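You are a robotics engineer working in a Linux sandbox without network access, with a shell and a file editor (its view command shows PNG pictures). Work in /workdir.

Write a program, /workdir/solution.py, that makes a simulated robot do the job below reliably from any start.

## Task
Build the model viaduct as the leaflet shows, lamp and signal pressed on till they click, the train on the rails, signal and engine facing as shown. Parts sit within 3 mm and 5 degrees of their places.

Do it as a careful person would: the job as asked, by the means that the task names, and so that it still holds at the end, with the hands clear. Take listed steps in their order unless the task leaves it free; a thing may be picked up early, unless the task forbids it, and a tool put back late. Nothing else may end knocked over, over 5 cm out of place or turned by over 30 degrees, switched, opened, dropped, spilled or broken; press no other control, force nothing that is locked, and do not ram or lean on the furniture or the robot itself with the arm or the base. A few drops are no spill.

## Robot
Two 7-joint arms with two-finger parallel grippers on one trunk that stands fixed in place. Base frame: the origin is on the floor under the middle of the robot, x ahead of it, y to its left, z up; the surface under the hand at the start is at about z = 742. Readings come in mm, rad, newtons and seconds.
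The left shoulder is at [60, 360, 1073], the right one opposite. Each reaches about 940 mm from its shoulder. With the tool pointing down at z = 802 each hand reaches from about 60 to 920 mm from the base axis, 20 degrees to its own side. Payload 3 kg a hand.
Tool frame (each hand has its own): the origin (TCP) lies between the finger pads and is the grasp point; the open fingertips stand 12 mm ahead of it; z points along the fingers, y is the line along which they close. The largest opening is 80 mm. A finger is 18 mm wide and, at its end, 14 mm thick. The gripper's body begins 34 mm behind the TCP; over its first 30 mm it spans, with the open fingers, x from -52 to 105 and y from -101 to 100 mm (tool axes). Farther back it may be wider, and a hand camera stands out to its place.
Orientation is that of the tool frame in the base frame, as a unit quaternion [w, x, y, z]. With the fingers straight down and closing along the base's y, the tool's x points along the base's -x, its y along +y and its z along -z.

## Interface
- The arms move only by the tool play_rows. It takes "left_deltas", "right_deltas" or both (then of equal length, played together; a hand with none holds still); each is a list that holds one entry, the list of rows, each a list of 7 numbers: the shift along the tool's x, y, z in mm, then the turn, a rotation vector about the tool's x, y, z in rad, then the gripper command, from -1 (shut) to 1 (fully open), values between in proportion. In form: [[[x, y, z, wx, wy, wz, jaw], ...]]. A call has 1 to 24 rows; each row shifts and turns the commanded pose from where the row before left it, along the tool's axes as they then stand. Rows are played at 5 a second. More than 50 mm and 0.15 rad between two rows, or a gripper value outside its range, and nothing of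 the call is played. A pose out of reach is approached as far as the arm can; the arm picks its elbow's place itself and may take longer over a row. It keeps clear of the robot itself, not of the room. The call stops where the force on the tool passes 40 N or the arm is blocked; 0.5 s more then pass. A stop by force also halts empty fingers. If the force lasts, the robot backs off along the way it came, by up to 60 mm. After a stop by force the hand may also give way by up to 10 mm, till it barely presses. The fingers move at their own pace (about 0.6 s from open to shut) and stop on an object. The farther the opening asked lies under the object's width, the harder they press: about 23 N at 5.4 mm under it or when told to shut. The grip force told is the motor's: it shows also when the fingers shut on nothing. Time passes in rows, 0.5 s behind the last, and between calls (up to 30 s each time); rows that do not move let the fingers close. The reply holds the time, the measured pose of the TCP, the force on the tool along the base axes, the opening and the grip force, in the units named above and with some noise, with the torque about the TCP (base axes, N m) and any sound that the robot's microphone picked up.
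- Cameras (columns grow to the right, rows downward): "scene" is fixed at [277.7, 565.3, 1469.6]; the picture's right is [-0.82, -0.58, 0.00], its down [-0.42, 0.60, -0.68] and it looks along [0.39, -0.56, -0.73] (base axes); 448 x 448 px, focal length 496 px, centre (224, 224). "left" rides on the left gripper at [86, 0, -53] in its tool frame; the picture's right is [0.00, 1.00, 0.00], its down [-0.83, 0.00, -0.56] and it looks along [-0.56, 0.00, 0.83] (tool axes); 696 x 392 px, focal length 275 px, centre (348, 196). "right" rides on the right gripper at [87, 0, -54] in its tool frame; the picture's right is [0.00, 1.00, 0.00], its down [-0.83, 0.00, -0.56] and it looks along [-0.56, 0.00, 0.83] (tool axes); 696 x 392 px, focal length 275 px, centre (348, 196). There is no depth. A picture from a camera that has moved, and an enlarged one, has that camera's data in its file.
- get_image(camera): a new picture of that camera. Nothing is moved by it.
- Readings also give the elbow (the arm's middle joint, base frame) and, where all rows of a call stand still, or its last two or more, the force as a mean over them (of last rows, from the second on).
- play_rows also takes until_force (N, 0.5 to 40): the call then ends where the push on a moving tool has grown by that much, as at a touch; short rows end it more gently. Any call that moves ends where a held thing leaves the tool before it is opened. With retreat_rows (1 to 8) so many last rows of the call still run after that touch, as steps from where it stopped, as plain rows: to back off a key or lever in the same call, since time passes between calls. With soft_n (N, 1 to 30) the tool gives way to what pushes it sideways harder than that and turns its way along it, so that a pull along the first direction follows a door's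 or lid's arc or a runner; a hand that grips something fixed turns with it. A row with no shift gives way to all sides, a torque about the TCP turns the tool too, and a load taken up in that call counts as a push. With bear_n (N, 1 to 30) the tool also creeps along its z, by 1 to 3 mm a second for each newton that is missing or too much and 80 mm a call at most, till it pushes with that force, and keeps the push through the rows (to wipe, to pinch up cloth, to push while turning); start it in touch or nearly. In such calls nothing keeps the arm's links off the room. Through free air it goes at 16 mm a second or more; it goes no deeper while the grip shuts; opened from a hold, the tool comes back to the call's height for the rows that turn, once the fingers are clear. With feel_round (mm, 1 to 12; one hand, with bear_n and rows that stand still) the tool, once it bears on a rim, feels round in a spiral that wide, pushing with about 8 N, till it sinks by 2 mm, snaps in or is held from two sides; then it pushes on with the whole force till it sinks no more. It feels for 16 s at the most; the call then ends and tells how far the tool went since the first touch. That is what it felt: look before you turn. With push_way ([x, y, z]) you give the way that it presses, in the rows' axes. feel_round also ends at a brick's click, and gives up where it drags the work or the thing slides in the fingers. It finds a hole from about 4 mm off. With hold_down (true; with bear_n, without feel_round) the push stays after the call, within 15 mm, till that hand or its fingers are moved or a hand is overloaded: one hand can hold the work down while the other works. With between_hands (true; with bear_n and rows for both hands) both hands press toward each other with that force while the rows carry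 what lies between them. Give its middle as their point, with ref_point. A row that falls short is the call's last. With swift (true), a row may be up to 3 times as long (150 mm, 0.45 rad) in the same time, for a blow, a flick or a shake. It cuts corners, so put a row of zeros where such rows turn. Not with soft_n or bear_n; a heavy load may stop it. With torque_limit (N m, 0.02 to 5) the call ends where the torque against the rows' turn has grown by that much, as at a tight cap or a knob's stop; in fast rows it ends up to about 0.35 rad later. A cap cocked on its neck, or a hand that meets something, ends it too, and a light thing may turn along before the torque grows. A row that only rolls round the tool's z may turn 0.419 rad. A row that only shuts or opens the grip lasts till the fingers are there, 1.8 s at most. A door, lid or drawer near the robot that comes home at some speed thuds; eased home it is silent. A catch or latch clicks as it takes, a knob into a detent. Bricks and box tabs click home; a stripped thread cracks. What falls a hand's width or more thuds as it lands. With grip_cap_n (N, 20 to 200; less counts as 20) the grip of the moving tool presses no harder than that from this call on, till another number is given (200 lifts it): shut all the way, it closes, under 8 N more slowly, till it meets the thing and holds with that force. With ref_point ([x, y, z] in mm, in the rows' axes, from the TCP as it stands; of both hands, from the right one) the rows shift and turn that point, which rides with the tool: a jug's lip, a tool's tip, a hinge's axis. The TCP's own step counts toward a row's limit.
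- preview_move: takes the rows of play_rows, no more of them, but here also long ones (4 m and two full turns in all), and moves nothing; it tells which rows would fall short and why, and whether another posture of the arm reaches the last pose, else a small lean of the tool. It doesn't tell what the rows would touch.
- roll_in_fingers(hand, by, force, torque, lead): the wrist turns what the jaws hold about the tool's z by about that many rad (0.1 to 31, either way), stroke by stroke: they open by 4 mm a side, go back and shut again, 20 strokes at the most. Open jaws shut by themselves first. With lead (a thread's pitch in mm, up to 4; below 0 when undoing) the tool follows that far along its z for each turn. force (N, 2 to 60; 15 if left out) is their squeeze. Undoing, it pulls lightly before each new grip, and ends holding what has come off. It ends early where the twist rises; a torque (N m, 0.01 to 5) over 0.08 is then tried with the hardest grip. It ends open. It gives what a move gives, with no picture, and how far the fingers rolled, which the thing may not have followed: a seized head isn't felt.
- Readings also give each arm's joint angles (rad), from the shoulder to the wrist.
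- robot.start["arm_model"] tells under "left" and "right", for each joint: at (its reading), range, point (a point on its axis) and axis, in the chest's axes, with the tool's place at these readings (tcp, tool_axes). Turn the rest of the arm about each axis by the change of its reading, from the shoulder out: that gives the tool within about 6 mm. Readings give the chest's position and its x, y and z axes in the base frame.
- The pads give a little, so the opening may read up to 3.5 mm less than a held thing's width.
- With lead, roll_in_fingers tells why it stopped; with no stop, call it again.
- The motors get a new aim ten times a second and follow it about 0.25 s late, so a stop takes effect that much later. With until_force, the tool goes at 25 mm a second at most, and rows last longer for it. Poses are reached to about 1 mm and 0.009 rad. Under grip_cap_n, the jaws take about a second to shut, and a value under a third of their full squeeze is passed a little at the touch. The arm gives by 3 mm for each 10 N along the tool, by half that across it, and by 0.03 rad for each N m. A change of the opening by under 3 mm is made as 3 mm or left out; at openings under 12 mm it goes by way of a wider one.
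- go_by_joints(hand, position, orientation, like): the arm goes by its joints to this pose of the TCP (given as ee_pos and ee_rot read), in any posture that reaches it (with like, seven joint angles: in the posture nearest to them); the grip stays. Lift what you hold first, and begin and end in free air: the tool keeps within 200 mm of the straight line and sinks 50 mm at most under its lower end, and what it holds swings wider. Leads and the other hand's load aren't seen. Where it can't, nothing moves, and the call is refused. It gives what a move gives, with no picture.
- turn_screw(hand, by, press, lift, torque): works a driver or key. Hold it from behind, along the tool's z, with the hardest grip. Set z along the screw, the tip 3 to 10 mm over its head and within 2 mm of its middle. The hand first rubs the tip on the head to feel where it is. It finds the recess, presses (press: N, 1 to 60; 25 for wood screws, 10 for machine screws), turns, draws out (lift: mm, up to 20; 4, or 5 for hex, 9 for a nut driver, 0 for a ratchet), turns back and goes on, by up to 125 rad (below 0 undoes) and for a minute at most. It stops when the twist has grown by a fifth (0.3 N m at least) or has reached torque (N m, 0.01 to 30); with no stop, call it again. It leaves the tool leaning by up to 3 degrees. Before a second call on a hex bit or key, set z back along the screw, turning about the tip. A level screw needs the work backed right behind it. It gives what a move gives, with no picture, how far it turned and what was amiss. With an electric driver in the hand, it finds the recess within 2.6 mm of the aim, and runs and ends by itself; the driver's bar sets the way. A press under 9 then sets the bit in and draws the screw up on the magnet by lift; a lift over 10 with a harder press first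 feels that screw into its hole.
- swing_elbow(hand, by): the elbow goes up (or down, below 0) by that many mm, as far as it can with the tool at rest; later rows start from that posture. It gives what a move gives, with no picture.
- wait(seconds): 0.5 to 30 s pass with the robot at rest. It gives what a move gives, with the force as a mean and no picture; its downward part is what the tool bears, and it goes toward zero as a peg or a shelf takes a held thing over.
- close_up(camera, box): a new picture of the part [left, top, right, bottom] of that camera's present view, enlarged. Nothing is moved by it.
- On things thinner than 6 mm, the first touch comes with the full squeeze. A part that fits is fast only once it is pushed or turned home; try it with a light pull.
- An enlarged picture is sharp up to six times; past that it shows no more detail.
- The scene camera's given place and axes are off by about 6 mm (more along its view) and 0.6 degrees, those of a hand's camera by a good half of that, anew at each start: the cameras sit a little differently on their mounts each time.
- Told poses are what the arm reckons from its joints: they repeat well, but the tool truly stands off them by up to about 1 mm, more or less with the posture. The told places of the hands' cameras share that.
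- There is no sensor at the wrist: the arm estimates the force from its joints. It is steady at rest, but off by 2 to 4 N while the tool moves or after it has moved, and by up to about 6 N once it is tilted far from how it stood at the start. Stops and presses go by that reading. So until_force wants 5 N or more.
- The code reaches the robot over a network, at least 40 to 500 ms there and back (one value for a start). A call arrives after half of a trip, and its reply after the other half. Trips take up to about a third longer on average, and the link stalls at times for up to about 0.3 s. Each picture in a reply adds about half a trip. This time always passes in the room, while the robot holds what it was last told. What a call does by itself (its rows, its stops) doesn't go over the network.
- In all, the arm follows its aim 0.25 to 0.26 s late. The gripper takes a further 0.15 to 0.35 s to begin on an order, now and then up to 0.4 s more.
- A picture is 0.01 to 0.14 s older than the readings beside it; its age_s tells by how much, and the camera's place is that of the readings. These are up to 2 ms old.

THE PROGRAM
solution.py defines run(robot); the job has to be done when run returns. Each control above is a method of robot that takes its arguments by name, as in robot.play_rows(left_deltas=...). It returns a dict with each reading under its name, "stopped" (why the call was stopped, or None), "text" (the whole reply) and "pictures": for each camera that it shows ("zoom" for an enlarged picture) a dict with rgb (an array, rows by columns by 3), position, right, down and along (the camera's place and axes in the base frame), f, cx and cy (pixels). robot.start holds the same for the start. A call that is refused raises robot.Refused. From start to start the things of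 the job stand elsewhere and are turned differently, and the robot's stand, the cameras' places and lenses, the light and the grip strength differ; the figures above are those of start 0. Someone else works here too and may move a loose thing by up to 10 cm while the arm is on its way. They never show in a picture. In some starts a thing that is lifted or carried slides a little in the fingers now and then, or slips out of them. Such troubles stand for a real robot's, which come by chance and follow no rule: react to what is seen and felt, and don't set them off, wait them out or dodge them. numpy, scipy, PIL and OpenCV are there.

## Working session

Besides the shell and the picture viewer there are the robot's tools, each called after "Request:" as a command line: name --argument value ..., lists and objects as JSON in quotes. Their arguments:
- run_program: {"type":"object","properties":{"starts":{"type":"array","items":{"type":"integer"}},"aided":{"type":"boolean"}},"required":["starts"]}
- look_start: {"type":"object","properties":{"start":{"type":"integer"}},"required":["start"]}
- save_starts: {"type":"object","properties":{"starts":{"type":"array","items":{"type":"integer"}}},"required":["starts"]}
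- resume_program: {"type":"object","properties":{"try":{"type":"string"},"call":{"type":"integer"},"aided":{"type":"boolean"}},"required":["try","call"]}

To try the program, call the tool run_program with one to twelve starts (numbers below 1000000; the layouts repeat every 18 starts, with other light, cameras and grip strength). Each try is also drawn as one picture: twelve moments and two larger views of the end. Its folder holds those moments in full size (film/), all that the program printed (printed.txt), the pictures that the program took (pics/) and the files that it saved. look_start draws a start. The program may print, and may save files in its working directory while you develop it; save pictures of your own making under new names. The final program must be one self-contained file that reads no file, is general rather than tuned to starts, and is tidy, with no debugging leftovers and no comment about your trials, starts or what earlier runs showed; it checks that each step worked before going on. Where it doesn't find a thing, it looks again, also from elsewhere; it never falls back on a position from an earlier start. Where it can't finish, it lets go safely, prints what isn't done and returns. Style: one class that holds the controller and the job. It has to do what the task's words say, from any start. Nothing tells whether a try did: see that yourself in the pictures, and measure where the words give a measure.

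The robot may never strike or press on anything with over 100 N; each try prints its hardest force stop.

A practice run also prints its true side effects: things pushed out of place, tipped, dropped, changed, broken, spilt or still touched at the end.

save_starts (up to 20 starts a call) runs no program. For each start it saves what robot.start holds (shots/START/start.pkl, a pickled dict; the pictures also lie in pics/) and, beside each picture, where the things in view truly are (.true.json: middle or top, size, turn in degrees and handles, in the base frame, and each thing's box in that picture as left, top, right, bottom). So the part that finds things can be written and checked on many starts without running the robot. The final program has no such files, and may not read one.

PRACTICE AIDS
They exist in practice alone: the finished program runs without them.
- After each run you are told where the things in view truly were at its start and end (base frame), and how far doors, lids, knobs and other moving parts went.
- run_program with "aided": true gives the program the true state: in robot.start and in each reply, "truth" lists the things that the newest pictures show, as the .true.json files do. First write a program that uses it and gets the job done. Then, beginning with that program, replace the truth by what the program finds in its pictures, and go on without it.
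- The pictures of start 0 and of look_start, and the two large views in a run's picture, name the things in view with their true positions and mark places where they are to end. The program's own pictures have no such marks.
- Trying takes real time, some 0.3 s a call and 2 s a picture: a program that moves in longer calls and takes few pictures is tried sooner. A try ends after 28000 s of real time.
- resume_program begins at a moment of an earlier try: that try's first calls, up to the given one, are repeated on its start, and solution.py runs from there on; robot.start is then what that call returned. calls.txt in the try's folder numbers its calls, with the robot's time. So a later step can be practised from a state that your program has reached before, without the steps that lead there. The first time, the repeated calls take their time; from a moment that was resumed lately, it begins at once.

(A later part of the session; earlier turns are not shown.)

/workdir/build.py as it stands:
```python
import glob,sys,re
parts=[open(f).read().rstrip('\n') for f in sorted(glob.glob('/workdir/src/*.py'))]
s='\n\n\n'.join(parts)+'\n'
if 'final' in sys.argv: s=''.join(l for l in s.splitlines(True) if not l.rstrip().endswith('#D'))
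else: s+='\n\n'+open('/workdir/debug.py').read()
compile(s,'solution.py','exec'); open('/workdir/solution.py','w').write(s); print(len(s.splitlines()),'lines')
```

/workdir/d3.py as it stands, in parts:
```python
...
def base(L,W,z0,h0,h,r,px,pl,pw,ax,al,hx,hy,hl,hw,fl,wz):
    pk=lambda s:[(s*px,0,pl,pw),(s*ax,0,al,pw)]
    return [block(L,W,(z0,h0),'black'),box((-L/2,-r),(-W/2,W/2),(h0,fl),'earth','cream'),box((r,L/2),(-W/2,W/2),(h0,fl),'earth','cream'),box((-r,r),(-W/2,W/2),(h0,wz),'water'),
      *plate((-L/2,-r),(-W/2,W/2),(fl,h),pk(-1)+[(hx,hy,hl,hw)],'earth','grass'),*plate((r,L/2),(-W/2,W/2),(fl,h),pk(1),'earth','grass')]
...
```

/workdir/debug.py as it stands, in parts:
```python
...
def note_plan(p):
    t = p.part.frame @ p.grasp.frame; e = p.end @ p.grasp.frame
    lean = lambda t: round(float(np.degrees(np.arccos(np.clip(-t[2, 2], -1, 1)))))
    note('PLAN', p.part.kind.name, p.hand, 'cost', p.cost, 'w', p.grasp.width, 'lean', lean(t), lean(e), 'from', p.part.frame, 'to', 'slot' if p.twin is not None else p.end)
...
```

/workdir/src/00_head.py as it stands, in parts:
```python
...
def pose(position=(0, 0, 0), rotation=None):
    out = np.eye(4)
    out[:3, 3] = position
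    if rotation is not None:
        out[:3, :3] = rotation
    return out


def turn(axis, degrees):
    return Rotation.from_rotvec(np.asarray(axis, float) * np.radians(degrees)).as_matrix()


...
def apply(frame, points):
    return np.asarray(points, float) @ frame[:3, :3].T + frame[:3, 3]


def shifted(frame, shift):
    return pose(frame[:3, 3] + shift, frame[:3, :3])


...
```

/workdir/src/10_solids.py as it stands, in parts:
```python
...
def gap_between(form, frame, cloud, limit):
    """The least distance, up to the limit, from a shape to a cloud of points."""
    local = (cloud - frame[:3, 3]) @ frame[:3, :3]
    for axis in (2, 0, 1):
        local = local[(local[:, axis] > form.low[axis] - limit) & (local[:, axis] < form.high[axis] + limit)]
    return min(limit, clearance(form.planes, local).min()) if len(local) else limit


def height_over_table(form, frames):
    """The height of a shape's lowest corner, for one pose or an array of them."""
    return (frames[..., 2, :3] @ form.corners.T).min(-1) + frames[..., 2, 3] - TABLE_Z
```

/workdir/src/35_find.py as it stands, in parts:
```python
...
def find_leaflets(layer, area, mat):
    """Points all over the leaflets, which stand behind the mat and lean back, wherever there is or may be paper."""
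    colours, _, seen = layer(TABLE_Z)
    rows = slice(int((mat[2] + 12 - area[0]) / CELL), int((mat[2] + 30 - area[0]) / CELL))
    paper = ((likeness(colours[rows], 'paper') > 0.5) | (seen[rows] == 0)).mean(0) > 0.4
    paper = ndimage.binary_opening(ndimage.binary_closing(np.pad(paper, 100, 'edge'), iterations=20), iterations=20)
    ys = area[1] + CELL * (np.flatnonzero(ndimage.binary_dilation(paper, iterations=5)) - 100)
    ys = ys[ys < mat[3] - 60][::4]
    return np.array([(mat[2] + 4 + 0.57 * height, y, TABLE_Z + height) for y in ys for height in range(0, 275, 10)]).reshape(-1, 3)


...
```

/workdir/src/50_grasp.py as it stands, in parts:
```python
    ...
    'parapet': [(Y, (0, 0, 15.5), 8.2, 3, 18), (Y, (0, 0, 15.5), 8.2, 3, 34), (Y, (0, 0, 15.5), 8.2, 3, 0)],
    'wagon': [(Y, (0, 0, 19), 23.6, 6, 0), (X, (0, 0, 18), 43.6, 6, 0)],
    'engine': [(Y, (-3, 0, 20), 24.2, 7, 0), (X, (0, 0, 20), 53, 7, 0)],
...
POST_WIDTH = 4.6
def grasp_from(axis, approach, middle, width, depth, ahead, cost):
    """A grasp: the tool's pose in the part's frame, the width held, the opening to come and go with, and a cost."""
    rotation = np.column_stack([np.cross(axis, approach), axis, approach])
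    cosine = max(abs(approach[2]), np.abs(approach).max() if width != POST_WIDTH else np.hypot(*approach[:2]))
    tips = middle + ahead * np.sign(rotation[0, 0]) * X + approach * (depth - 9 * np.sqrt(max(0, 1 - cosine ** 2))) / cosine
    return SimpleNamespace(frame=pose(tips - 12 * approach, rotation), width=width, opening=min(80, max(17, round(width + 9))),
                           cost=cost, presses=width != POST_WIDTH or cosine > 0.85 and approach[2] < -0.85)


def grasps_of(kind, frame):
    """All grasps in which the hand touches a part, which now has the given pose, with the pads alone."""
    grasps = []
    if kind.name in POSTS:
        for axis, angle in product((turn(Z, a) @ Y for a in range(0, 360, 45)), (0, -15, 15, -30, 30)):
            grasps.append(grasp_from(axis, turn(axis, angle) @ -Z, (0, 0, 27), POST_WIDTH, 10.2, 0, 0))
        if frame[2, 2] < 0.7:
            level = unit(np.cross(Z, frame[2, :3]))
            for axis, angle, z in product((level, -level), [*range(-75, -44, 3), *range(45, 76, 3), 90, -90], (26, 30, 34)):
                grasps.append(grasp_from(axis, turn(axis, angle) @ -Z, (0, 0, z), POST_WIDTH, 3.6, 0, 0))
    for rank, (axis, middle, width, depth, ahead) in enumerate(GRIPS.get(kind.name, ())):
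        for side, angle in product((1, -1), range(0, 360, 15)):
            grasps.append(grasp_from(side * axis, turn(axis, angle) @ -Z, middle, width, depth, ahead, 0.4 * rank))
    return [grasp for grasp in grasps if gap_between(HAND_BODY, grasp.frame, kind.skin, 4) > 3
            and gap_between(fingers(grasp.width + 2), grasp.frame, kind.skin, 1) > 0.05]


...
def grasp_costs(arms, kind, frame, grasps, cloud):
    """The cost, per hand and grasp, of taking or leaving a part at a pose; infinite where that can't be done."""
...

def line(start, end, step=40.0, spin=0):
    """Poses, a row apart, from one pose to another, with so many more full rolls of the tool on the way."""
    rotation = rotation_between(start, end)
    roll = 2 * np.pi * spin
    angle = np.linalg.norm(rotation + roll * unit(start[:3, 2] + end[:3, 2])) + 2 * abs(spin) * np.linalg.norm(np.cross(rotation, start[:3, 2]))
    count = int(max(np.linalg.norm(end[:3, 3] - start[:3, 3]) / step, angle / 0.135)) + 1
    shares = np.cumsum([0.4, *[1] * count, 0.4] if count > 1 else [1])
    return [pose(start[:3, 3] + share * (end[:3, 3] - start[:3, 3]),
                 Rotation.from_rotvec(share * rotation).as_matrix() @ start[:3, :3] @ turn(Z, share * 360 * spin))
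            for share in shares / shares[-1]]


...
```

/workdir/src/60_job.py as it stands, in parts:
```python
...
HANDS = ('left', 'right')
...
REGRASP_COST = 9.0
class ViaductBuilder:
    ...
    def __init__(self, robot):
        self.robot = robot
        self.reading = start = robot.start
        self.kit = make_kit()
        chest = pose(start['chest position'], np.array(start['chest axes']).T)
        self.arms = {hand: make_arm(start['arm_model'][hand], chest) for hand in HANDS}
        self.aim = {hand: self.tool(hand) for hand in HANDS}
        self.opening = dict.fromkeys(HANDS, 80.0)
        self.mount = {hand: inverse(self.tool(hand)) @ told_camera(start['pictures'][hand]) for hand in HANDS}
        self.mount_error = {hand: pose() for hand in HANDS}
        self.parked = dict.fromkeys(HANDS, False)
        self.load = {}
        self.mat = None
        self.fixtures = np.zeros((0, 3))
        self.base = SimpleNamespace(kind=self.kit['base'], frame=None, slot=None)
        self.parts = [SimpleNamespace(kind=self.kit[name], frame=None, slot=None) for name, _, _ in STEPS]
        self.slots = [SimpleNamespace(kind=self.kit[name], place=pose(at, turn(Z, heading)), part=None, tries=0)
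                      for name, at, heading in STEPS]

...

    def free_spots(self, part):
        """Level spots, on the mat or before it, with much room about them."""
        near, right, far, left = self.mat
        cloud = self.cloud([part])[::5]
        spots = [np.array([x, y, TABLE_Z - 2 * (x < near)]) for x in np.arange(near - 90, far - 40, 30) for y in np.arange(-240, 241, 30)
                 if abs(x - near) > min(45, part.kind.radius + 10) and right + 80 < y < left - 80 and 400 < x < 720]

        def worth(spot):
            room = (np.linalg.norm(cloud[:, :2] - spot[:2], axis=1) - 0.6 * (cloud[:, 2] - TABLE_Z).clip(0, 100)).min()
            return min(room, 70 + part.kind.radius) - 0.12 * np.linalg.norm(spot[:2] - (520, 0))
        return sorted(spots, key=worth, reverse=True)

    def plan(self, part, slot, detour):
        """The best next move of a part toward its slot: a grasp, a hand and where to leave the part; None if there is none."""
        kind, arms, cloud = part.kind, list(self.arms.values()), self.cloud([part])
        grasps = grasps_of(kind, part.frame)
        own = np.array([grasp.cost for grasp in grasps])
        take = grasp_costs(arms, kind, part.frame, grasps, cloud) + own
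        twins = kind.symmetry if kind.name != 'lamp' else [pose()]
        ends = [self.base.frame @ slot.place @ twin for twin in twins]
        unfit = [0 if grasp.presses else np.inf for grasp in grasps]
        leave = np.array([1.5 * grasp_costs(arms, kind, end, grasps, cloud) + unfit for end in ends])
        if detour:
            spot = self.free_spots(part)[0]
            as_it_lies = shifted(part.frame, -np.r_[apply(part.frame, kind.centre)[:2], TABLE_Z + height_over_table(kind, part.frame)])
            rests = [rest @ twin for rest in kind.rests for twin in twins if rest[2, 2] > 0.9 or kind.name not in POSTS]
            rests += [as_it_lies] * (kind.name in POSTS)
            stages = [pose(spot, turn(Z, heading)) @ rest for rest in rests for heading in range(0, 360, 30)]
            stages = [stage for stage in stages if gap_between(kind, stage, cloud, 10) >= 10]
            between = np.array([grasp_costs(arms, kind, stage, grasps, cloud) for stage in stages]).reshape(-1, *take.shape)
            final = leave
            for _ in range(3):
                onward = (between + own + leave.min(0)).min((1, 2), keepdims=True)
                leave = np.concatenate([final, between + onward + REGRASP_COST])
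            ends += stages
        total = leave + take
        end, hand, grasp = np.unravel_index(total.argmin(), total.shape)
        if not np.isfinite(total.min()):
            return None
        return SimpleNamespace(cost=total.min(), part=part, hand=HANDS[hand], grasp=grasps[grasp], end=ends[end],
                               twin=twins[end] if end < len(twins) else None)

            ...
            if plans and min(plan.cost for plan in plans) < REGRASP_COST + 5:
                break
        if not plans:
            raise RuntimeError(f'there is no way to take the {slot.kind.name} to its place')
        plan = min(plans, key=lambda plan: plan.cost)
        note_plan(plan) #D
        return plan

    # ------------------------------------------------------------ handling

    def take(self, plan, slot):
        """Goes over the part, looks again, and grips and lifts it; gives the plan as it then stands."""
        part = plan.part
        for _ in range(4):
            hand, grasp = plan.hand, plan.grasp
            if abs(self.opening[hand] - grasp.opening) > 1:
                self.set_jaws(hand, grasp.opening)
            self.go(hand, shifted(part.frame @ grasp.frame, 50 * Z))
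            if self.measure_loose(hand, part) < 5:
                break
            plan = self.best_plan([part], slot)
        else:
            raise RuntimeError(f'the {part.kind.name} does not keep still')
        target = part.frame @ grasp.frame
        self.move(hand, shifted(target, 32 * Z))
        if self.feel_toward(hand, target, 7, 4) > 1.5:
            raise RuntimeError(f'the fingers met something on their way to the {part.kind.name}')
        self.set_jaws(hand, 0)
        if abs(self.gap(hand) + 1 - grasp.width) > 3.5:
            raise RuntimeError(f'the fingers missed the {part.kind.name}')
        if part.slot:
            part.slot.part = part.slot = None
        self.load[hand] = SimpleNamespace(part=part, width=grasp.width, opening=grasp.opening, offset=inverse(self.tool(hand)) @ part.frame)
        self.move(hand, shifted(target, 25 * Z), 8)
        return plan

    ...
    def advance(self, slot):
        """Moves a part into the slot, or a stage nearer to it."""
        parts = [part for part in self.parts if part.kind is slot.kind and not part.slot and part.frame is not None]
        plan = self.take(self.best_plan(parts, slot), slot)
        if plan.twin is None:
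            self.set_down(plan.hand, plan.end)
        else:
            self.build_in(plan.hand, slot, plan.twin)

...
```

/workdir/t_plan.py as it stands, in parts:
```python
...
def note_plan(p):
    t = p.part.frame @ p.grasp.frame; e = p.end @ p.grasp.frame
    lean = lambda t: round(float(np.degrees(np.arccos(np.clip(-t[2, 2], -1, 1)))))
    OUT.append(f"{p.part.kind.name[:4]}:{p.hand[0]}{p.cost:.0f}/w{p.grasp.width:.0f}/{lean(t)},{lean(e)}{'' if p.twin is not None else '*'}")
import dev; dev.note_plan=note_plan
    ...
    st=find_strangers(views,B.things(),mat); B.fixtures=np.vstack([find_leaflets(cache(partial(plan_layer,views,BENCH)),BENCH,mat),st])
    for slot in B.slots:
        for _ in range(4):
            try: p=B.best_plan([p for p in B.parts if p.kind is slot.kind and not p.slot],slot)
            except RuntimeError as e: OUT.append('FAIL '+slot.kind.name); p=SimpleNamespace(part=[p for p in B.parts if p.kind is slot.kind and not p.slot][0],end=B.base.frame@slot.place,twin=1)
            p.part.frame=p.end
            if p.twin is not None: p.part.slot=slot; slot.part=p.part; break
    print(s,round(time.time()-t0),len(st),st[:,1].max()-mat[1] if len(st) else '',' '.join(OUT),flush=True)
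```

```bash
cd /workdir
python - <<'E'
s=open('src/60_job.py').read()
a=s.index("    def free_spots"); b=s.index("    # ------------------------------------------------------------ handling")
s=s[:a]+'''    def cloud_at_turn(self, slot, part):
        """What will stand about the part when the slot's turn has come."""
        earlier = [other for other in self.slots[:slot.number] if not other.part]
        used = [other for other in self.parts if not other.slot and other.kind is not slot.kind
                and any(other.kind is step.kind for step in earlier)]
        return np.vstack([self.cloud([part, *used]), *(apply(self.base.frame @ step.place, step.kind.skin) for step in earlier)])

    def free_spots(self, kind, cloud):
        """Level spots, on the mat or before it, with much room about them, the best first."""
        near, right, far, left = self.mat
        spots = [np.array([x, y, TABLE_Z - 2 * (x < near)]) for x in np.arange(near - 115, far - 40, 25) for y in range(-330, 331, 30)
                 if (abs(x - near) > kind.radius or kind.radius > 70) and right + 40 < y < left - 40 - kind.radius and 375 < x < 720]
        cloud = cloud[::5]

        def worth(spot):
            room = (np.linalg.norm(cloud[:, :2] - spot[:2], axis=1) - 0.9 * (cloud[:, 2] - TABLE_Z).clip(0, 80)).min()
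            return min(room, 50 + kind.radius) - 0.12 * np.linalg.norm(spot[:2] - (520, 0))

        chosen = []
        for spot in sorted(spots, key=worth, reverse=True):
            if all(np.linalg.norm(spot - other) > 90 for other in chosen):
                chosen.append(spot)
        return chosen[:3]

    def plan(self, part, slot, spot=None, early=False):
        """The best next move of a part toward a slot, by way of the spot if need be; an early move ends at the spot."""
        kind, arms = part.kind, list(self.arms.values())
        now, later = self.cloud([part]), self.cloud_at_turn(slot, part)
        grasps = grasps_of(kind, part.frame)
        own = np.array([grasp.cost for grasp in grasps])
        take = grasp_costs(arms, kind, part.frame, grasps, now) + own
        if not np.isfinite(take.min()):
            return None
        twins = kind.symmetry if kind.name != 'lamp' else [pose()]
        ends = [self.base.frame @ slot.place @ twin for twin in twins]
        unfit = [0 if grasp.presses else np.inf for grasp in grasps]
        leave = np.array([1.5 * grasp_costs(arms, kind, end, grasps, later) + unfit for end in ends])
        if spot is not None:
            cloud = np.vstack([now, later]) if early else now
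            stages = stages_at(spot, kind, part.frame, cloud)
            between = np.array([grasp_costs(arms, kind, stage, grasps, cloud) for stage in stages]).reshape(-1, *take.shape)
            direct = leave
            for _ in range(3):
                onward = (between + own + np.minimum(leave.min(0), 4 * REGRASP_COST)).min((1, 2), keepdims=True)
                leave = np.concatenate([direct, between + onward + REGRASP_COST])
            ends += stages
        leave[:early * len(twins)] = np.inf
        total = leave + take
        end, hand, grasp = np.unravel_index(total.argmin(), total.shape)
        if not np.isfinite(total.min()):
            return None
        return SimpleNamespace(cost=total.min(), part=part, slot=slot, early=early, hand=HANDS[hand], grasp=grasps[grasp],
                               end=ends[end], twin=twins[end] if end < len(twins) else None)

    def best_plan(self, parts, slot, early=False):
        """The cheapest next move of any of the parts toward the slot; None if none of them can be taken."""
        plans = [] if early else list(filter(None, (self.plan(part, slot) for part in parts)))
        for part in parts:
            if not plans or min(plan.cost for plan in plans) > REGRASP_COST + 5:
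                for spot in self.free_spots(part.kind, np.vstack([self.cloud([part]), self.cloud_at_turn(slot, part)])):
                    plans += filter(None, [self.plan(part, slot, spot, early)])
                    if plans and plans[-1].cost < REGRASP_COST * (3.5 if slot.kind.name in POSTS else 2.2):
                        break
        return min(plans, key=lambda plan: plan.cost, default=None)

    def cheapest_take(self, part, cloud):
        grasps = grasps_of(part.kind, part.frame)
        return (grasp_costs(list(self.arms.values()), part.kind, part.frame, grasps, cloud) + [grasp.cost for grasp in grasps]).min()

    def loose(self, kind=None):
        return [part for part in self.parts if not part.slot and part.frame is not None and kind in (None, part.kind)]

    def last_slot_for(self, part):
        return [slot for slot in self.slots if slot.kind is part.kind and not slot.part][-1]

    def next_move(self, slot):
        """First any part that the growing model would shut in, else the slot's own part, else one that lies in its way."""
        for part in self.loose():
            own = self.last_slot_for(part)
            if own.kind is not slot.kind and part.early_moves < 3 and np.linalg.norm(part.frame[:2, 3] - self.base.frame[:2, 3]) < 330:
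                later = self.cheapest_take(part, self.cloud_at_turn(own, part))
                if later > 6 and self.cheapest_take(part, self.cloud([part])) < later - 2:
                    plan = self.best_plan([part], own, early=True)
                    if plan:
                        return plan
        parts = self.loose(slot.kind)
        plan = self.best_plan(parts, slot)
        neighbours = sorted((np.linalg.norm(other.frame[:2, 3] - part.frame[:2, 3]) - other.kind.radius, i)
                            for part in parts for i, other in enumerate(self.loose()) if other is not part)
        for distance, i in neighbours:
            if plan is None and distance < 130 and self.loose()[i].early_moves < 3:
                plan = self.best_plan([self.loose()[i]], self.last_slot_for(self.loose()[i]), early=True)
        if plan is None:
            raise RuntimeError(f'there is no way to take the {slot.kind.name} to its place')
        return plan

'''+s[b:]
s=s.replace('''    def take(self, plan, slot):
        """Goes over the part, looks again, and grips and lifts it; gives the plan as it then stands."""
        part = plan.part
        for _ in range(4):
            hand, grasp = plan.hand, plan.grasp
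''','''    def take(self, plan):
        """Goes over the part, looks again, and grips and lifts it; gives the plan as it then stands."""
        part = plan.part
        for _ in range(4):
            note_plan(plan) #D
            hand, grasp = plan.hand, plan.grasp
''').replace('''            plan = self.best_plan([part], slot)
        else:''','''            plan = self.best_plan([part], plan.slot, plan.early)
            if plan is None:
                raise RuntimeError(f'the {part.kind.name} cannot be taken where it now lies')
        else:''')
s=s.replace('''        parts = [part for part in self.parts if part.kind is slot.kind and not part.slot and part.frame is not None]
        plan = self.take(self.best_plan(parts, slot), slot)
        if plan.twin is None:
''','''        plan = self.take(self.next_move(slot))
        plan.part.early_moves += plan.early
        if plan.twin is None:
''').replace('''            for _ in range(4):
                if not slot.part:''','''            for _ in range(9):
                if not slot.part:''')
s=s.replace("frame=None, slot=None) for name, _, _ in STEPS]","frame=None, slot=None, early_moves=0) for name, _, _ in STEPS]")
s=s.replace('''[SimpleNamespace(kind=self.kit[name], place=pose(at, turn(Z, heading)), part=None, tries=0)
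                      for name, at, heading in STEPS]''','''[SimpleNamespace(number=number, kind=self.kit[name], place=pose(at, turn(Z, heading)), part=None)
                      for number, (name, at, heading) in enumerate(STEPS)]''')
s=s.replace("and kind in (None, part.kind)]","and (kind is None or part.kind is kind)]")
open('src/60_job.py','w').write(s)

s=open('src/50_grasp.py').read()
s=s.replace('''    'wagon': [''','''    'lamp': [], 'signal': [],
    'wagon': [''').replace('''    'lamp': [], 'signal': [],
''','')
s=s.replace('''                grasps.append(grasp_from(axis, turn(axis, angle) @ -Z, (0, 0, z), POST_WIDTH, 3.6, 0, 0))
''','''                grasps.append(grasp_from(axis, turn(axis, angle) @ -Z, (0, 0, z), POST_WIDTH, 3.6, 0, 0))
            along = np.cross(level, frame[2, :3])
            for side, angle in product((1, -1), (0, -15, 15, -30, 30)):
                middle, depth = (0, 0, kind.high[2] / 2), frame[2, 3] + frame[2, 2] * kind.high[2] / 2 - TABLE_Z - height_over_table(kind, frame) - 0.8
                grasps.append(grasp_from(side * along, turn(along, angle) @ -frame[2, :3], middle, kind.high[2] + 0.8, depth, 0, 4))
''')
s=s.replace("cost=cost, presses=width != POST_WIDTH or cosine > 0.85 and approach[2] < -0.85)","cost=cost, from_top=approach[2] < -0.85)")
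s=s.replace('''def line(start''','''def stages_at(spot, kind, frame, cloud):
    """The poses in which a part, which now has the given pose, could be left at a spot."""
    if kind.name in POSTS:
        middle = apply(frame, kind.centre)
        rests = [kind.rests[0], shifted(frame, -np.r_[middle[:2], TABLE_Z + height_over_table(kind, frame)])][:1 + (frame[2, 2] < 0.7)]
    else:
        rests = [rest @ twin for rest in kind.rests for twin in kind.symmetry[:1 if rest[2, 2] > 0.9 else None]
                 if (kind.corners @ rest[2, :3]).max() + rest[2, 3] < 100]
    stages = [pose(spot, turn(Z, heading)) @ rest for rest in rests for heading in range(0, 360, 30)]
    return [stage for stage in stages if gap_between(kind, stage, cloud, 20) >= 20 and apply(stage, kind.corners)[:, 0].min() > 330]


def line(start''')
open('src/50_grasp.py','w').write(s)
s=open('src/60_job.py').read()
s=s.replace("[0 if grasp.presses else np.inf for grasp in grasps]","[0 if grasp.from_top or kind.name not in POSTS else np.inf for grasp in grasps]")
open('src/60_job.py','w').write(s)
s=open('src/35_find.py').read()
s=s.replace("mat[2] + 4 + 0.57","mat[2] + 7 + 0.57")
open('src/35_find.py','w').write(s)

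s=open('t_plan.py').read()
a=s.index("    for slot in B.slots:")
s=s[:a]+'''    for slot in B.slots:
        for _ in range(9):
            try: p=B.next_move(slot); note_plan(p); p.part.early_moves+=p.early
            except RuntimeError as e: OUT.append('FAIL '+slot.kind.name); p=SimpleNamespace(part=B.loose(slot.kind)[0],end=B.base.frame@slot.place,twin=1)
            p.part.frame=p.end
            if p.twin is not None: p.part.slot=slot; slot.part=p.part; break
    print(s,round(time.time()-t0),' '.join(OUT),flush=True)
'''
s=s.replace("""else '*'}")""","""else '*'+str(p.end[:2,3].round().astype(int))}")""")
open('t_plan.py','w').write(s)
E
export OMP_NUM_THREADS=1 OPENBLAS_NUM_THREADS=1; (python t_plan.py 0 1 2 4 > o1.txt 2>&1 &  python t_plan.py 9 11 15 16 > o2.txt 2>&1; wait); cat o1.txt o2.txt
```

```text
0 59 deck:r9/w58/0,0*[382 -30] wago:r12/w44/15,15*[ 382 -240] abut:l0/w13/0,0 abut:l0/w13/0,0 pier:l0/w44/0,0 pier:l10/w28/0,0*[532 -30] pier:l0/w44/0,0 hut:l3/w30/15,15 arch:l0/w36/0,0 arch:l0/w36/2,0 arch:r0/w36/1,0 deck:l0/w58/0,0 trac:r4/w24/0,0 para:r4/w8/0,0 para:r4/w8/1,0 lamp:r32/w5/4,4*[435  24] lamp:r21/w5/31,63*[432   0] lamp:r2/w5/15,15 sign:r23/w5/34,63*[436   0] sign:l2/w5/15,15 wago:l0/w24/0,0 engi:r4/w24/16,15
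1 41 abut:l0/w13/0,0 abut:l0/w13/0,0 pier:l0/w44/0,0 pier:r1/w44/15,15 hut:l12/w20/0,0*[ 380 -180] hut:l2/w30/15,15 arch:l0/w36/2,0 arch:l0/w36/1,0 arch:l0/w36/1,0 deck:l1/w58/1,0 trac:r4/w24/0,0 para:r4/w8/0,0 para:r4/w8/1,0 lamp:r30/w5/4,4*[414 -19] lamp:r21/w5/31,63*[430   0] lamp:l2/w5/0,0 FAIL signal wago:r0/w24/0,0 engi:r1/w24/0,0
2 57 engi:r11/w53/15,15*[455 210] abut:l0/w13/0,0 abut:l9/w36/45,45 pier:l3/w44/15,15 pier:l4/w44/30,30 hut:l3/w30/14,15 arch:l0/w36/0,0 arch:r0/w36/2,0 arch:l1/w36/1,0 deck:l0/w58/1,0 trac:r4/w24/0,0 para:r4/w8/0,0 para:r4/w8/0,0 lamp:r34/w50/0,0*[528 -24] lamp:l21/w5/31,63*[530   0] lamp:l2/w5/0,0 sign:r39/w5/6,6*[518  25] sign:r28/w5/30,66*[527  -2] sign:r2/w5/15,15 wago:r1/w24/1,0 engi:r1/w24/0,0
4 46 deck:l10/w58/15,15*[380  90] lamp:l32/w5/3,3*[383 -96] abut:l0/w13/0,0 abut:l0/w13/0,0 pier:l0/w44/0,0 pier:l0/w44/0,0 hut:l2/w30/15,15 arch:l0/w36/1,0 arch:l0/w36/1,0 arch:l0/w36/1,0 deck:r0/w58/0,0 trac:r4/w24/0,0 para:r4/w8/1,0 para:r4/w8/1,0 lamp:r20/w5/30,63*[430   0] lamp:l2/w5/15,15 sign:r28/w5/30,66*[428  -3] sign:l2/w5/15,15 wago:r0/w24/1,0 engi:r1/w24/1,0
9 55 deck:r10/w58/1,0*[453 -90] engi:r11/w53/15,15*[453  60] abut:l0/w13/0,0 abut:l9/w36/45,45 pier:l0/w44/0,0 pier:l1/w44/15,15 hut:l3/w30/16,15 arch:r0/w36/0,0 arch:r0/w36/2,0 arch:l1/w36/0,0 deck:r0/w58/0,0 trac:r4/w24/0,0 para:r4/w8/0,0 para:r4/w8/0,0 lamp:r21/w5/34,60*[528 -60] lamp:l2/w5/0,0 sign:r37/w5/6,6*[ 425 -122] sign:l28/w5/30,66*[525 -58] sign:r2/w5/15,15 wago:r0/w24/1,0 engi:r1/w24/0,0
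11 43 deck:r9/w58/0,0*[405  90] abut:l0/w13/0,0 abut:l0/w13/0,0 pier:l0/w44/0,0 pier:l0/w44/0,0 hut:r3/w30/15,15 arch:l0/w36/1,0 arch:l0/w36/1,0 arch:l0/w36/3,0 deck:r0/w58/0,0 trac:r4/w24/1,0 para:r4/w8/1,0 para:r4/w8/1,0 lamp:l34/w50/0,0*[ 442 -111] lamp:l21/w5/31,63*[480   0] lamp:l2/w5/15,15 sign:r28/w5/30,66*[484   0] sign:l2/w5/15,15 wago:r1/w44/1,0 engi:r2/w53/16,15
15 73 abut:l0/w13/0,0 abut:l1/w13/15,15 pier:r0/w44/0,0 pier:l0/w44/0,0 hut:l13/w20/16,15*[432   0] hut:l2/w30/15,15 arch:l0/w36/1,0 arch:r0/w36/1,0 arch:l10/w69/1,0*[432  60] arch:l0/w36/0,0 deck:l0/w58/1,0 trac:r4/w24/0,0 para:r4/w8/0,0 para:r4/w8/0,0 lamp:r31/w5/4,4*[479 -24] lamp:l21/w5/31,63*[482   0] lamp:r2/w5/15,15 wago:r10/w24/2,0*[482   0] engi:r10/w24/0,0*[ 482 -120] FAIL signal wago:l0/w24/0,0 engi:l1/w24/0,0
16 67 deck:r9/w58/0,0*[380 -60] lamp:l40/w50/30,30*[ 388 -287] engi:r10/w53/1,0*[380 210] abut:l0/w13/0,0 abut:l0/w13/0,0 pier:l0/w44/0,0 pier:l7/w44/30,30 hut:l2/w30/15,15 arch:l0/w36/0,0 arch:l0/w36/2,0 arch:l0/w36/1,0 deck:r0/w58/0,0 trac:r4/w24/0,0 para:r4/w8/0,0 para:r4/w8/0,0 lamp:l21/w5/32,63*[430   0] lamp:r2/w5/15,15 sign:r41/w5/21,21*[ 380 -103] sign:l28/w5/30,66*[434   0] sign:l2/w5/15,15 wago:r0/w24/1,0 engi:r1/w24/0,0
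```

```bash
cd /workdir; python - <<'E'
s=open('src/50_grasp.py').read()
s=s.replace('''            along = np.cross(level''','''            for axis, angle in product((level, -level), (45, 60, 75, 90, -90, -75, -60, -45)):
                grasps.append(grasp_from(axis, turn(axis, angle) @ -Z, (0, 0, 6), 15, 4, 0, 0))
            along = np.cross(level''')
s=s.replace("cosine = max(abs(approach[2]), np.abs(approach).max() if width != POST_WIDTH else np.hypot(*approach[:2]))","cosine = max(abs(approach[2]), np.hypot(*approach[:2]))")
open('src/50_grasp.py','w').write(s)
E
python build.py
```

```text
1658 lines
```

Request:
run_program --starts '[1]' --aided true

```text
start 1: the program ran to its end; ended at 123 s after 50 calls; force stops 0; side effects: via end1 is still touched; picture: runs/008_start1/film.png
truly, at the start (base frame, mm): scenic river base middle [620.0, -82.0, 750.0], turned -86.0 degrees; tall brick abutment middle [733.0, 180.0, 789.0], turned -156.0 degrees; brick pier middle [729.0, 275.0, 771.0], turned 61.0 degrees; long brick parapet middle [565.0, -341.0, 751.0], turned -89.0 degrees; tall brick abutment middle [659.0, 207.0, 789.0], turned -148.0 degrees; brick pier middle [624.0, 104.0, 771.0], turned 24.0 degrees; long brick parapet middle [629.0, -335.0, 751.0], turned -85.0 degrees; brick arch middle [473.0, 259.0, 761.0], turned -29.0 degrees; brick arch middle [488.0, 166.0, 762.0], turned 42.0 degrees; brick arch middle [587.0, 210.0, 762.0], turned -86.0 degrees; viaduct deck middle [463.0, -63.0, 752.0], turned -68.0 degrees; railway track middle [514.0, -323.0, 748.0], turned -85.0 degrees; model steam engine middle [710.0, -389.0, 762.0], turned -139.0 degrees; model coal wagon middle [688.0, -317.0, 756.0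], turned -170.0 degrees; model lineside hut middle [734.0, 35.0, 757.0], turned -25.0 degrees; model lamp post middle [781.0, -419.0, 748.0], turned -71.0 degrees
truly, at the end (base frame, mm): scenic river base middle [620.0, -82.0, 750.0], turned -86.0 degrees; tall brick abutment middle [733.0, 180.0, 789.0], turned -156.0 degrees; brick pier middle [729.0, 275.0, 771.0], turned 61.0 degrees; long brick parapet middle [565.0, -341.0, 751.0], turned -89.0 degrees; tall brick abutment middle [609.0, 78.0, 848.0], turned 95.0 degrees; brick pier middle [624.0, 104.0, 772.0], turned 25.0 degrees; long brick parapet middle [629.0, -335.0, 751.0], turned -85.0 degrees; brick arch middle [473.0, 259.0, 761.0], turned -29.0 degrees; brick arch middle [488.0, 166.0, 762.0], turned 42.0 degrees; brick arch middle [587.0, 210.0, 762.0], turned -86.0 degrees; viaduct deck middle [463.0, -63.0, 752.0], turned -68.0 degrees; railway track middle [514.0, -323.0, 748.0], turned -85.0 degrees; model steam engine middle [710.0, -389.0, 762.0], turned -139.0 degrees; model coal wagon middle [688.0, -317.0, 756.0], turned -170.0 degrees; model lineside hut middle [734.0, 35.0, 757.0], turned -25.0 degrees; model lamp post middle [781.0, -419.0, 748.0], turned -71.0 degrees
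CRASH , over))
    ~~~~~~~^^^^^^^^^^^^^^^^^^^^^^^^^^^^^^^^^^^^^^^^^^^^^^^^^^^^^^^^^^^^^^^^^^^^^^^^
  File "solution.py", line 1205, in go
    self.travel(hand, target)
    ~~~~~~~~~~~^^^^^^^^^^^^^^
  File "solution.py", line 1213, in travel
    raise RuntimeError(stopped)
RuntimeError: the arm fell short
```

```bash
cd /workdir; cut -c1-260 runs/008_start1/log.txt | head -90; wc -l src/*; cat runs/008_start1/printed.txt | head
```

```text
[2s c1]  play r 5  t=2 [ 379.5 -480.5 1060.1] err [-0.5 -0.5  0.1] 0.16 F [-0.9, 1.8, -3.1] gap 80.10  right joints allow a turn about the tool's z of: [3.316, -4.189]
[3s c2]  play l 5  t=4 [ 612.5   -0.2 1085.7] err [0.2 0.  0.5] 0.31 F [-1.6, 0.9, 1.5] gap 80.10  left joints allow a turn about the tool's z of: [4.363, -1.571]
[8s c3] bench 0.73 [ 470. -448.  796.  180.] <620.7,-84.9,743.3 yaw-86.6 tilt0.7>
[11s c4]  play l 6  t=12 [522.  -85.2 963.8] err [-0.5 -0.1  0.5] 0.13 F [-0.2, 1.1, 1.1] gap 80.10  left joints allow a turn about the tool's z of: [4.887, -1.396]
[14s c6]  play l 12  t=15 [592.7  -8.8 938. ] err [ 0.1 -0.3 -0.5] 0.28 F [-1.1, -1.2, 0.1] gap 80.10  left joints allow a turn about the tool's z of: [3.491, -2.793]
[16s c8]  play l 9  t=18 [612.2 -82.7 934.2] err [-0.6 -0.4 -0.8] 0.13 F [-0.5, 0.8, 0.4] gap 80.10  left joints allow a turn about the tool's z of: [4.189, -1.92]
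[19s c10]  play l 12  t=22 [ 549.8 -169.7  912.1] err [-0.3 -0.3 -0.2] 0.08 F [-1.1, 0.7, -0.3] gap 80.10  left joints allow a turn about the tool's z of: [5.76, -0.698]
[20s c11] calibrate left 4 [4.4 0.3 2.6] 0.28 <620.0,-82.0,742.0 yaw-87.1 tilt0.0>
[22s c12]  play l 10  t=27 [ 490.7 -109.8 1050.3] err [-0.3 -0.7  0.1] 0.38 F [-0.6, -2.0, 0.3] gap 80.10  left joints allow a turn about the tool's z of: [4.887, -1.396]
[24s c14]  play l 5  t=29 [ 491.2   22.7 1049.8] err [ 0.2 -0.1 -0.4] 0.26 F [-0.7, -0.7, 0.8] gap 80.10  left joints allow a turn about the tool's z of: [4.189, -1.571]
[25s c16]  play l 5  t=31 [ 490.7  154.6 1049.9] err [-0.3 -0.  -0.3] 0.26 F [-1.1, -1.0, 0.0] gap 80.10  left joints allow a turn about the tool's z of: [3.84, -1.571]
[27s c18]  play l 7  t=34 [ 711.8  154.7 1069.7] err [-0.4  0.1  0.1] 0.29 F [-1.3, -0.6, -0.9] gap 80.10  left joints allow a turn about the tool's z of: [4.014, -1.92]
[31s c20]  play l 13  t=39 [ 379.4  480.3 1059.6] err [-0.6  0.3 -0.4] 0.28 F [-0.3, 0.3, -0.4] gap 80.10  left joints allow a turn about the tool's z of: [4.189, -3.316]
[33s c21]  play r 12  t=42 [520.8 -82.8 962.2] err [-0.8 -0.3  0. ] 0.08 F [0.5, -0.6, -2.5] gap 80.10  right joints allow a turn about the tool's z of: [1.396, -4.887]
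[35s c23]  play r 12  t=46 [ 591.6 -159.3  937.4] err [-0.9 -0.5  0.1] 0.25 F [0.6, 0.2, -1.5] gap 80.10  right joints allow a turn about the tool's z of: [2.967, -3.316]
[37s c25]  play r 9  t=49 [612. -86. 934.] err [-0.3 -0.7  0.1] 0.36 F [1.9, -1.5, -2.6] gap 80.10  right joints allow a turn about the tool's z of: [2.094, -4.189]
[39s c27]  play r 12  t=53 [548.5   1.7 911.1] err [-0.2 -0.4  0. ] 0.06 F [1.4, -0.8, -2.3] gap 80.10  right joints allow a turn about the tool's z of: [0.349, -5.76]
[41s c28] calibrate right 4 [ 0.7  1.3 -3. ] 0.74 <619.9,-81.6,742.0 yaw-86.1 tilt0.0>
[42s c29]  play r 10  t=57 [ 490.7 -160.2 1050.8] err [-0.3 -0.6  0.4] 0.06 F [1.1, 1.1, -4.2] gap 80.10  right joints allow a turn about the tool's z of: [1.571, -3.84]
[44s c31]  play r 5  t=59 [ 489.9 -292.1 1050.4] err [-1.1 -0.6 -0. ] 0.16 F [0.1, 2.3, -3.2] gap 80.10  right joints allow a turn about the tool's z of: [1.92, -3.665]
[46s c33]  play r 5  t=62 [ 489.7 -424.2 1050.4] err [-1.3 -0.9 -0. ] 0.06 F [1.0, 0.4, -2.4] gap 80.10  right joints allow a turn about the tool's z of: [2.094, -3.491]
[47s c35]  play r 7  t=65 [ 711.6 -423.2 1068.8] err [-0.5  0.1 -1. ] 0.06 F [-0.3, 0.4, -3.5] gap 80.10  right joints allow a turn about the tool's z of: [2.269, -3.665]
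[49s c37]  play r 5  t=67 [ 711.8 -292.1 1069.4] err [-0.3 -0.6 -0.4] 0.19 F [2.3, -1.2, -3.2] gap 80.10  right joints allow a turn about the tool's z of: [2.094, -4.014]
[51s c39]  play r 5  t=70 [ 712.  -159.8 1069.7] err [-0.1 -0.2 -0.1] 0.09 F [0.5, -0.5, -2.9] gap 80.10  right joints allow a turn about the tool's z of: [1.92, -4.189]
[64s c40] found deck 0.66 <463.7,-63.0,741.0 yaw-69.0 tilt0.9>
[65s c40] found track 0.63 <516.0,-327.4,737.2 yaw-85.2 tilt1.1>
[65s c40] found arch 0.57 <587.1,208.7,741.3 yaw93.4 tilt0.3>
[65s c40] found arch 0.56 <474.4,257.7,741.1 yaw-30.0 tilt2.0>
[66s c40] found arch 0.44 <489.4,167.1,742.2 yaw41.0 tilt2.2>
[80s c40] found pier 0.78 <729.2,274.0,742.3 yaw60.9 tilt0.3>
[80s c40] found parapet 0.73 <628.7,-339.0,738.4 yaw94.9 tilt0.5>
[80s c40] found lamp 0.59 <772.4,-393.8,749.2 yaw110.8 tilt94.4>
[80s c40] found engine 0.59 <710.7,-387.7,741.4 yaw-139.1 tilt0.5>
[80s c40] found pier 0.55 <622.9,104.6,742.2 yaw-154.6 tilt1.5>
[80s c40] found hut 0.54 <732.9,36.4,742.1 yaw-22.9 tilt1.1>
[81s c40] found abutment 0.53 <659.9,204.9,741.3 yaw-148.2 tilt1.4>
[81s c40] found abutment 0.49 <732.8,178.2,741.5 yaw-157.2 tilt0.8>
[81s c40] found wagon 0.44 <688.0,-315.4,742.6 yaw10.5 tilt1.0>
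[81s c40] found parapet 0.39 <565.0,-339.5,741.4 yaw91.2 tilt1.1>
[85s c40] world [ 470. -440.  794.  310.] ['signal']
[88s c40] PLAN abutment left cost 0.10 w 13 lean 1 0 from <659.9,204.9,741.3 yaw-148.2 tilt1.4> to slot
[102s c41]  play l 1  t=102 [ 379.4  480.  1059.8] err [-0.6  0.  -0.2] 0.16 F [-1.2, 0.2, -0.3] gap 21.70  left joints allow a turn about the tool's z of: [4.189, -3.316]
[104s c42]  play r 13  t=105 [ 378.7 -480.7 1060.3] err [-1.3 -0.7  0.3] 0.34 F [0.8, 0.9, -2.3] gap 80.10  right joints allow a turn about the tool's z of: [3.316, -4.189]
[106s c43]  play l 12  t=108 [653.5 202.8 876.9] err [-0.6 -1.   0.7] 0.02 F [-1.2, 0.8, 0.1] gap 21.70  left joints allow a turn about the tool's z of: [3.491, -3.491]
[106s c44] loose v19 abutment 0.56 <659.7,207.0,742.2 yaw-148.4 tilt0.2> d [0.5 1.2 0.9] [ 1.1  0.8 -0.2]
[107s c45]  play l 1  t=110 [654.7 204.3 859.3] err [-0.5 -0.1  0.1] 0.34 F [-1.0, 0.5, 0.5] gap 21.70  left joints allow a turn about the tool's z of: [3.491, -3.491]
[108s c46]  play l 11 {'until_force': 7} t=113 [655.1 204.1 826.7] err [-0.1 -0.3 -0.5] 0.34 F [-0.8, 0.5, 1.3] gap 21.70  left joints allow a turn about the tool's z of: [3.491, -3.491]
[109s c47]  play l 1  t=114 [655. 204. 827.] err [-0.2 -0.4 -0.2] 0.34 F [-0.8, 0.9, 0.5] gap 12.90  left joints allow a turn about the tool's z of: [3.491, -3.491]
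[111s c48]  play l 6  t=116 [654.5 204.1 852.3] err [-0.7 -0.3  0.1] 0.34 F [-0.3, 0.6, -2.8] gap 12.90  left joints allow a turn about the tool's z of: [3.491, -3.491]
[118s c49]  play l 24  t=122 [607.4  85.5 889.4] err [-0.7 -0.3  0.4] 0.23 F [-1.5, 0.2, -0.2] gap 12.90  left joints allow a turn about the tool's z of: [1.571, -5.236]
[120s c50]  play l 2  t=123 [609.2  82.9 885.4] err [ 1.1 -2.9 19.4] 0.15 F [-10.3, 0.8, 36.2] gap 12.90  left joints allow a turn about the tool's z of: [1.571, -5.236]
[120s c50] Traceback (most recent call last):
  File "solution.py", line 1652, in run
    try: _run(_Robot(robot))
         ~~~~^^^^^^^^^^^^^^^
  File "solution.py", line 1613, in run
    ViaductBuilder(robot).run()
    ~~~~~~~~~~~~~~~~~~~~~~~~~^^
  File "solution.py", line 1607, in run
    self.advance(slot)
    ~~~~~~~~~~~~^^^^^^
  File "solution.py", line 1600, in advance
    self.build_in(plan.hand, slot, plan.twin)
    ~~~~~~~~~~~~~^^^^^^^^^^^^^^^^^^^^^^^^^^^^
  File "solution.py", line 1552, in build_in
    self.go(hand, next((tool for tool in beside if self.way_to(hand, tool)), over))
    ~~~~~~~^^^^^^^^^^^^^^^^^^^^^^^^^^^^^^^^^^^^^^^^^^^^^^^^^^^^^^^^^^^^^^^^^^^^^^^^
  File "solution.py", line 1205, in go
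    self.travel(hand, target)
    ~~~~~~~~~~~^^^^^^^^^^^^^^
  File "solution.py", line 1213, in travel
    raise RuntimeError(stopped)
RuntimeError: the arm fell short

   69 src/00_head.py
  177 src/10_solids.py
  167 src/20_kit.py
  151 src/30_fit.py
  318 src/35_find.py
   55 src/40_arm.py
  136 src/50_grasp.py
  528 src/60_job.py
 1601 total
CRASH , over))
    ~~~~~~~^^^^^^^^^^^^^^^^^^^^^^^^^^^^^^^^^^^^^^^^^^^^^^^^^^^^^^^^^^^^^^^^^^^^^^^^
  File "solution.py", line 1205, in go
    self.travel(hand, target)
    ~~~~~~~~~~~^^^^^^^^^^^^^^
  File "solution.py", line 1213, in travel
    raise RuntimeError(stopped)
RuntimeError: the arm fell short
```

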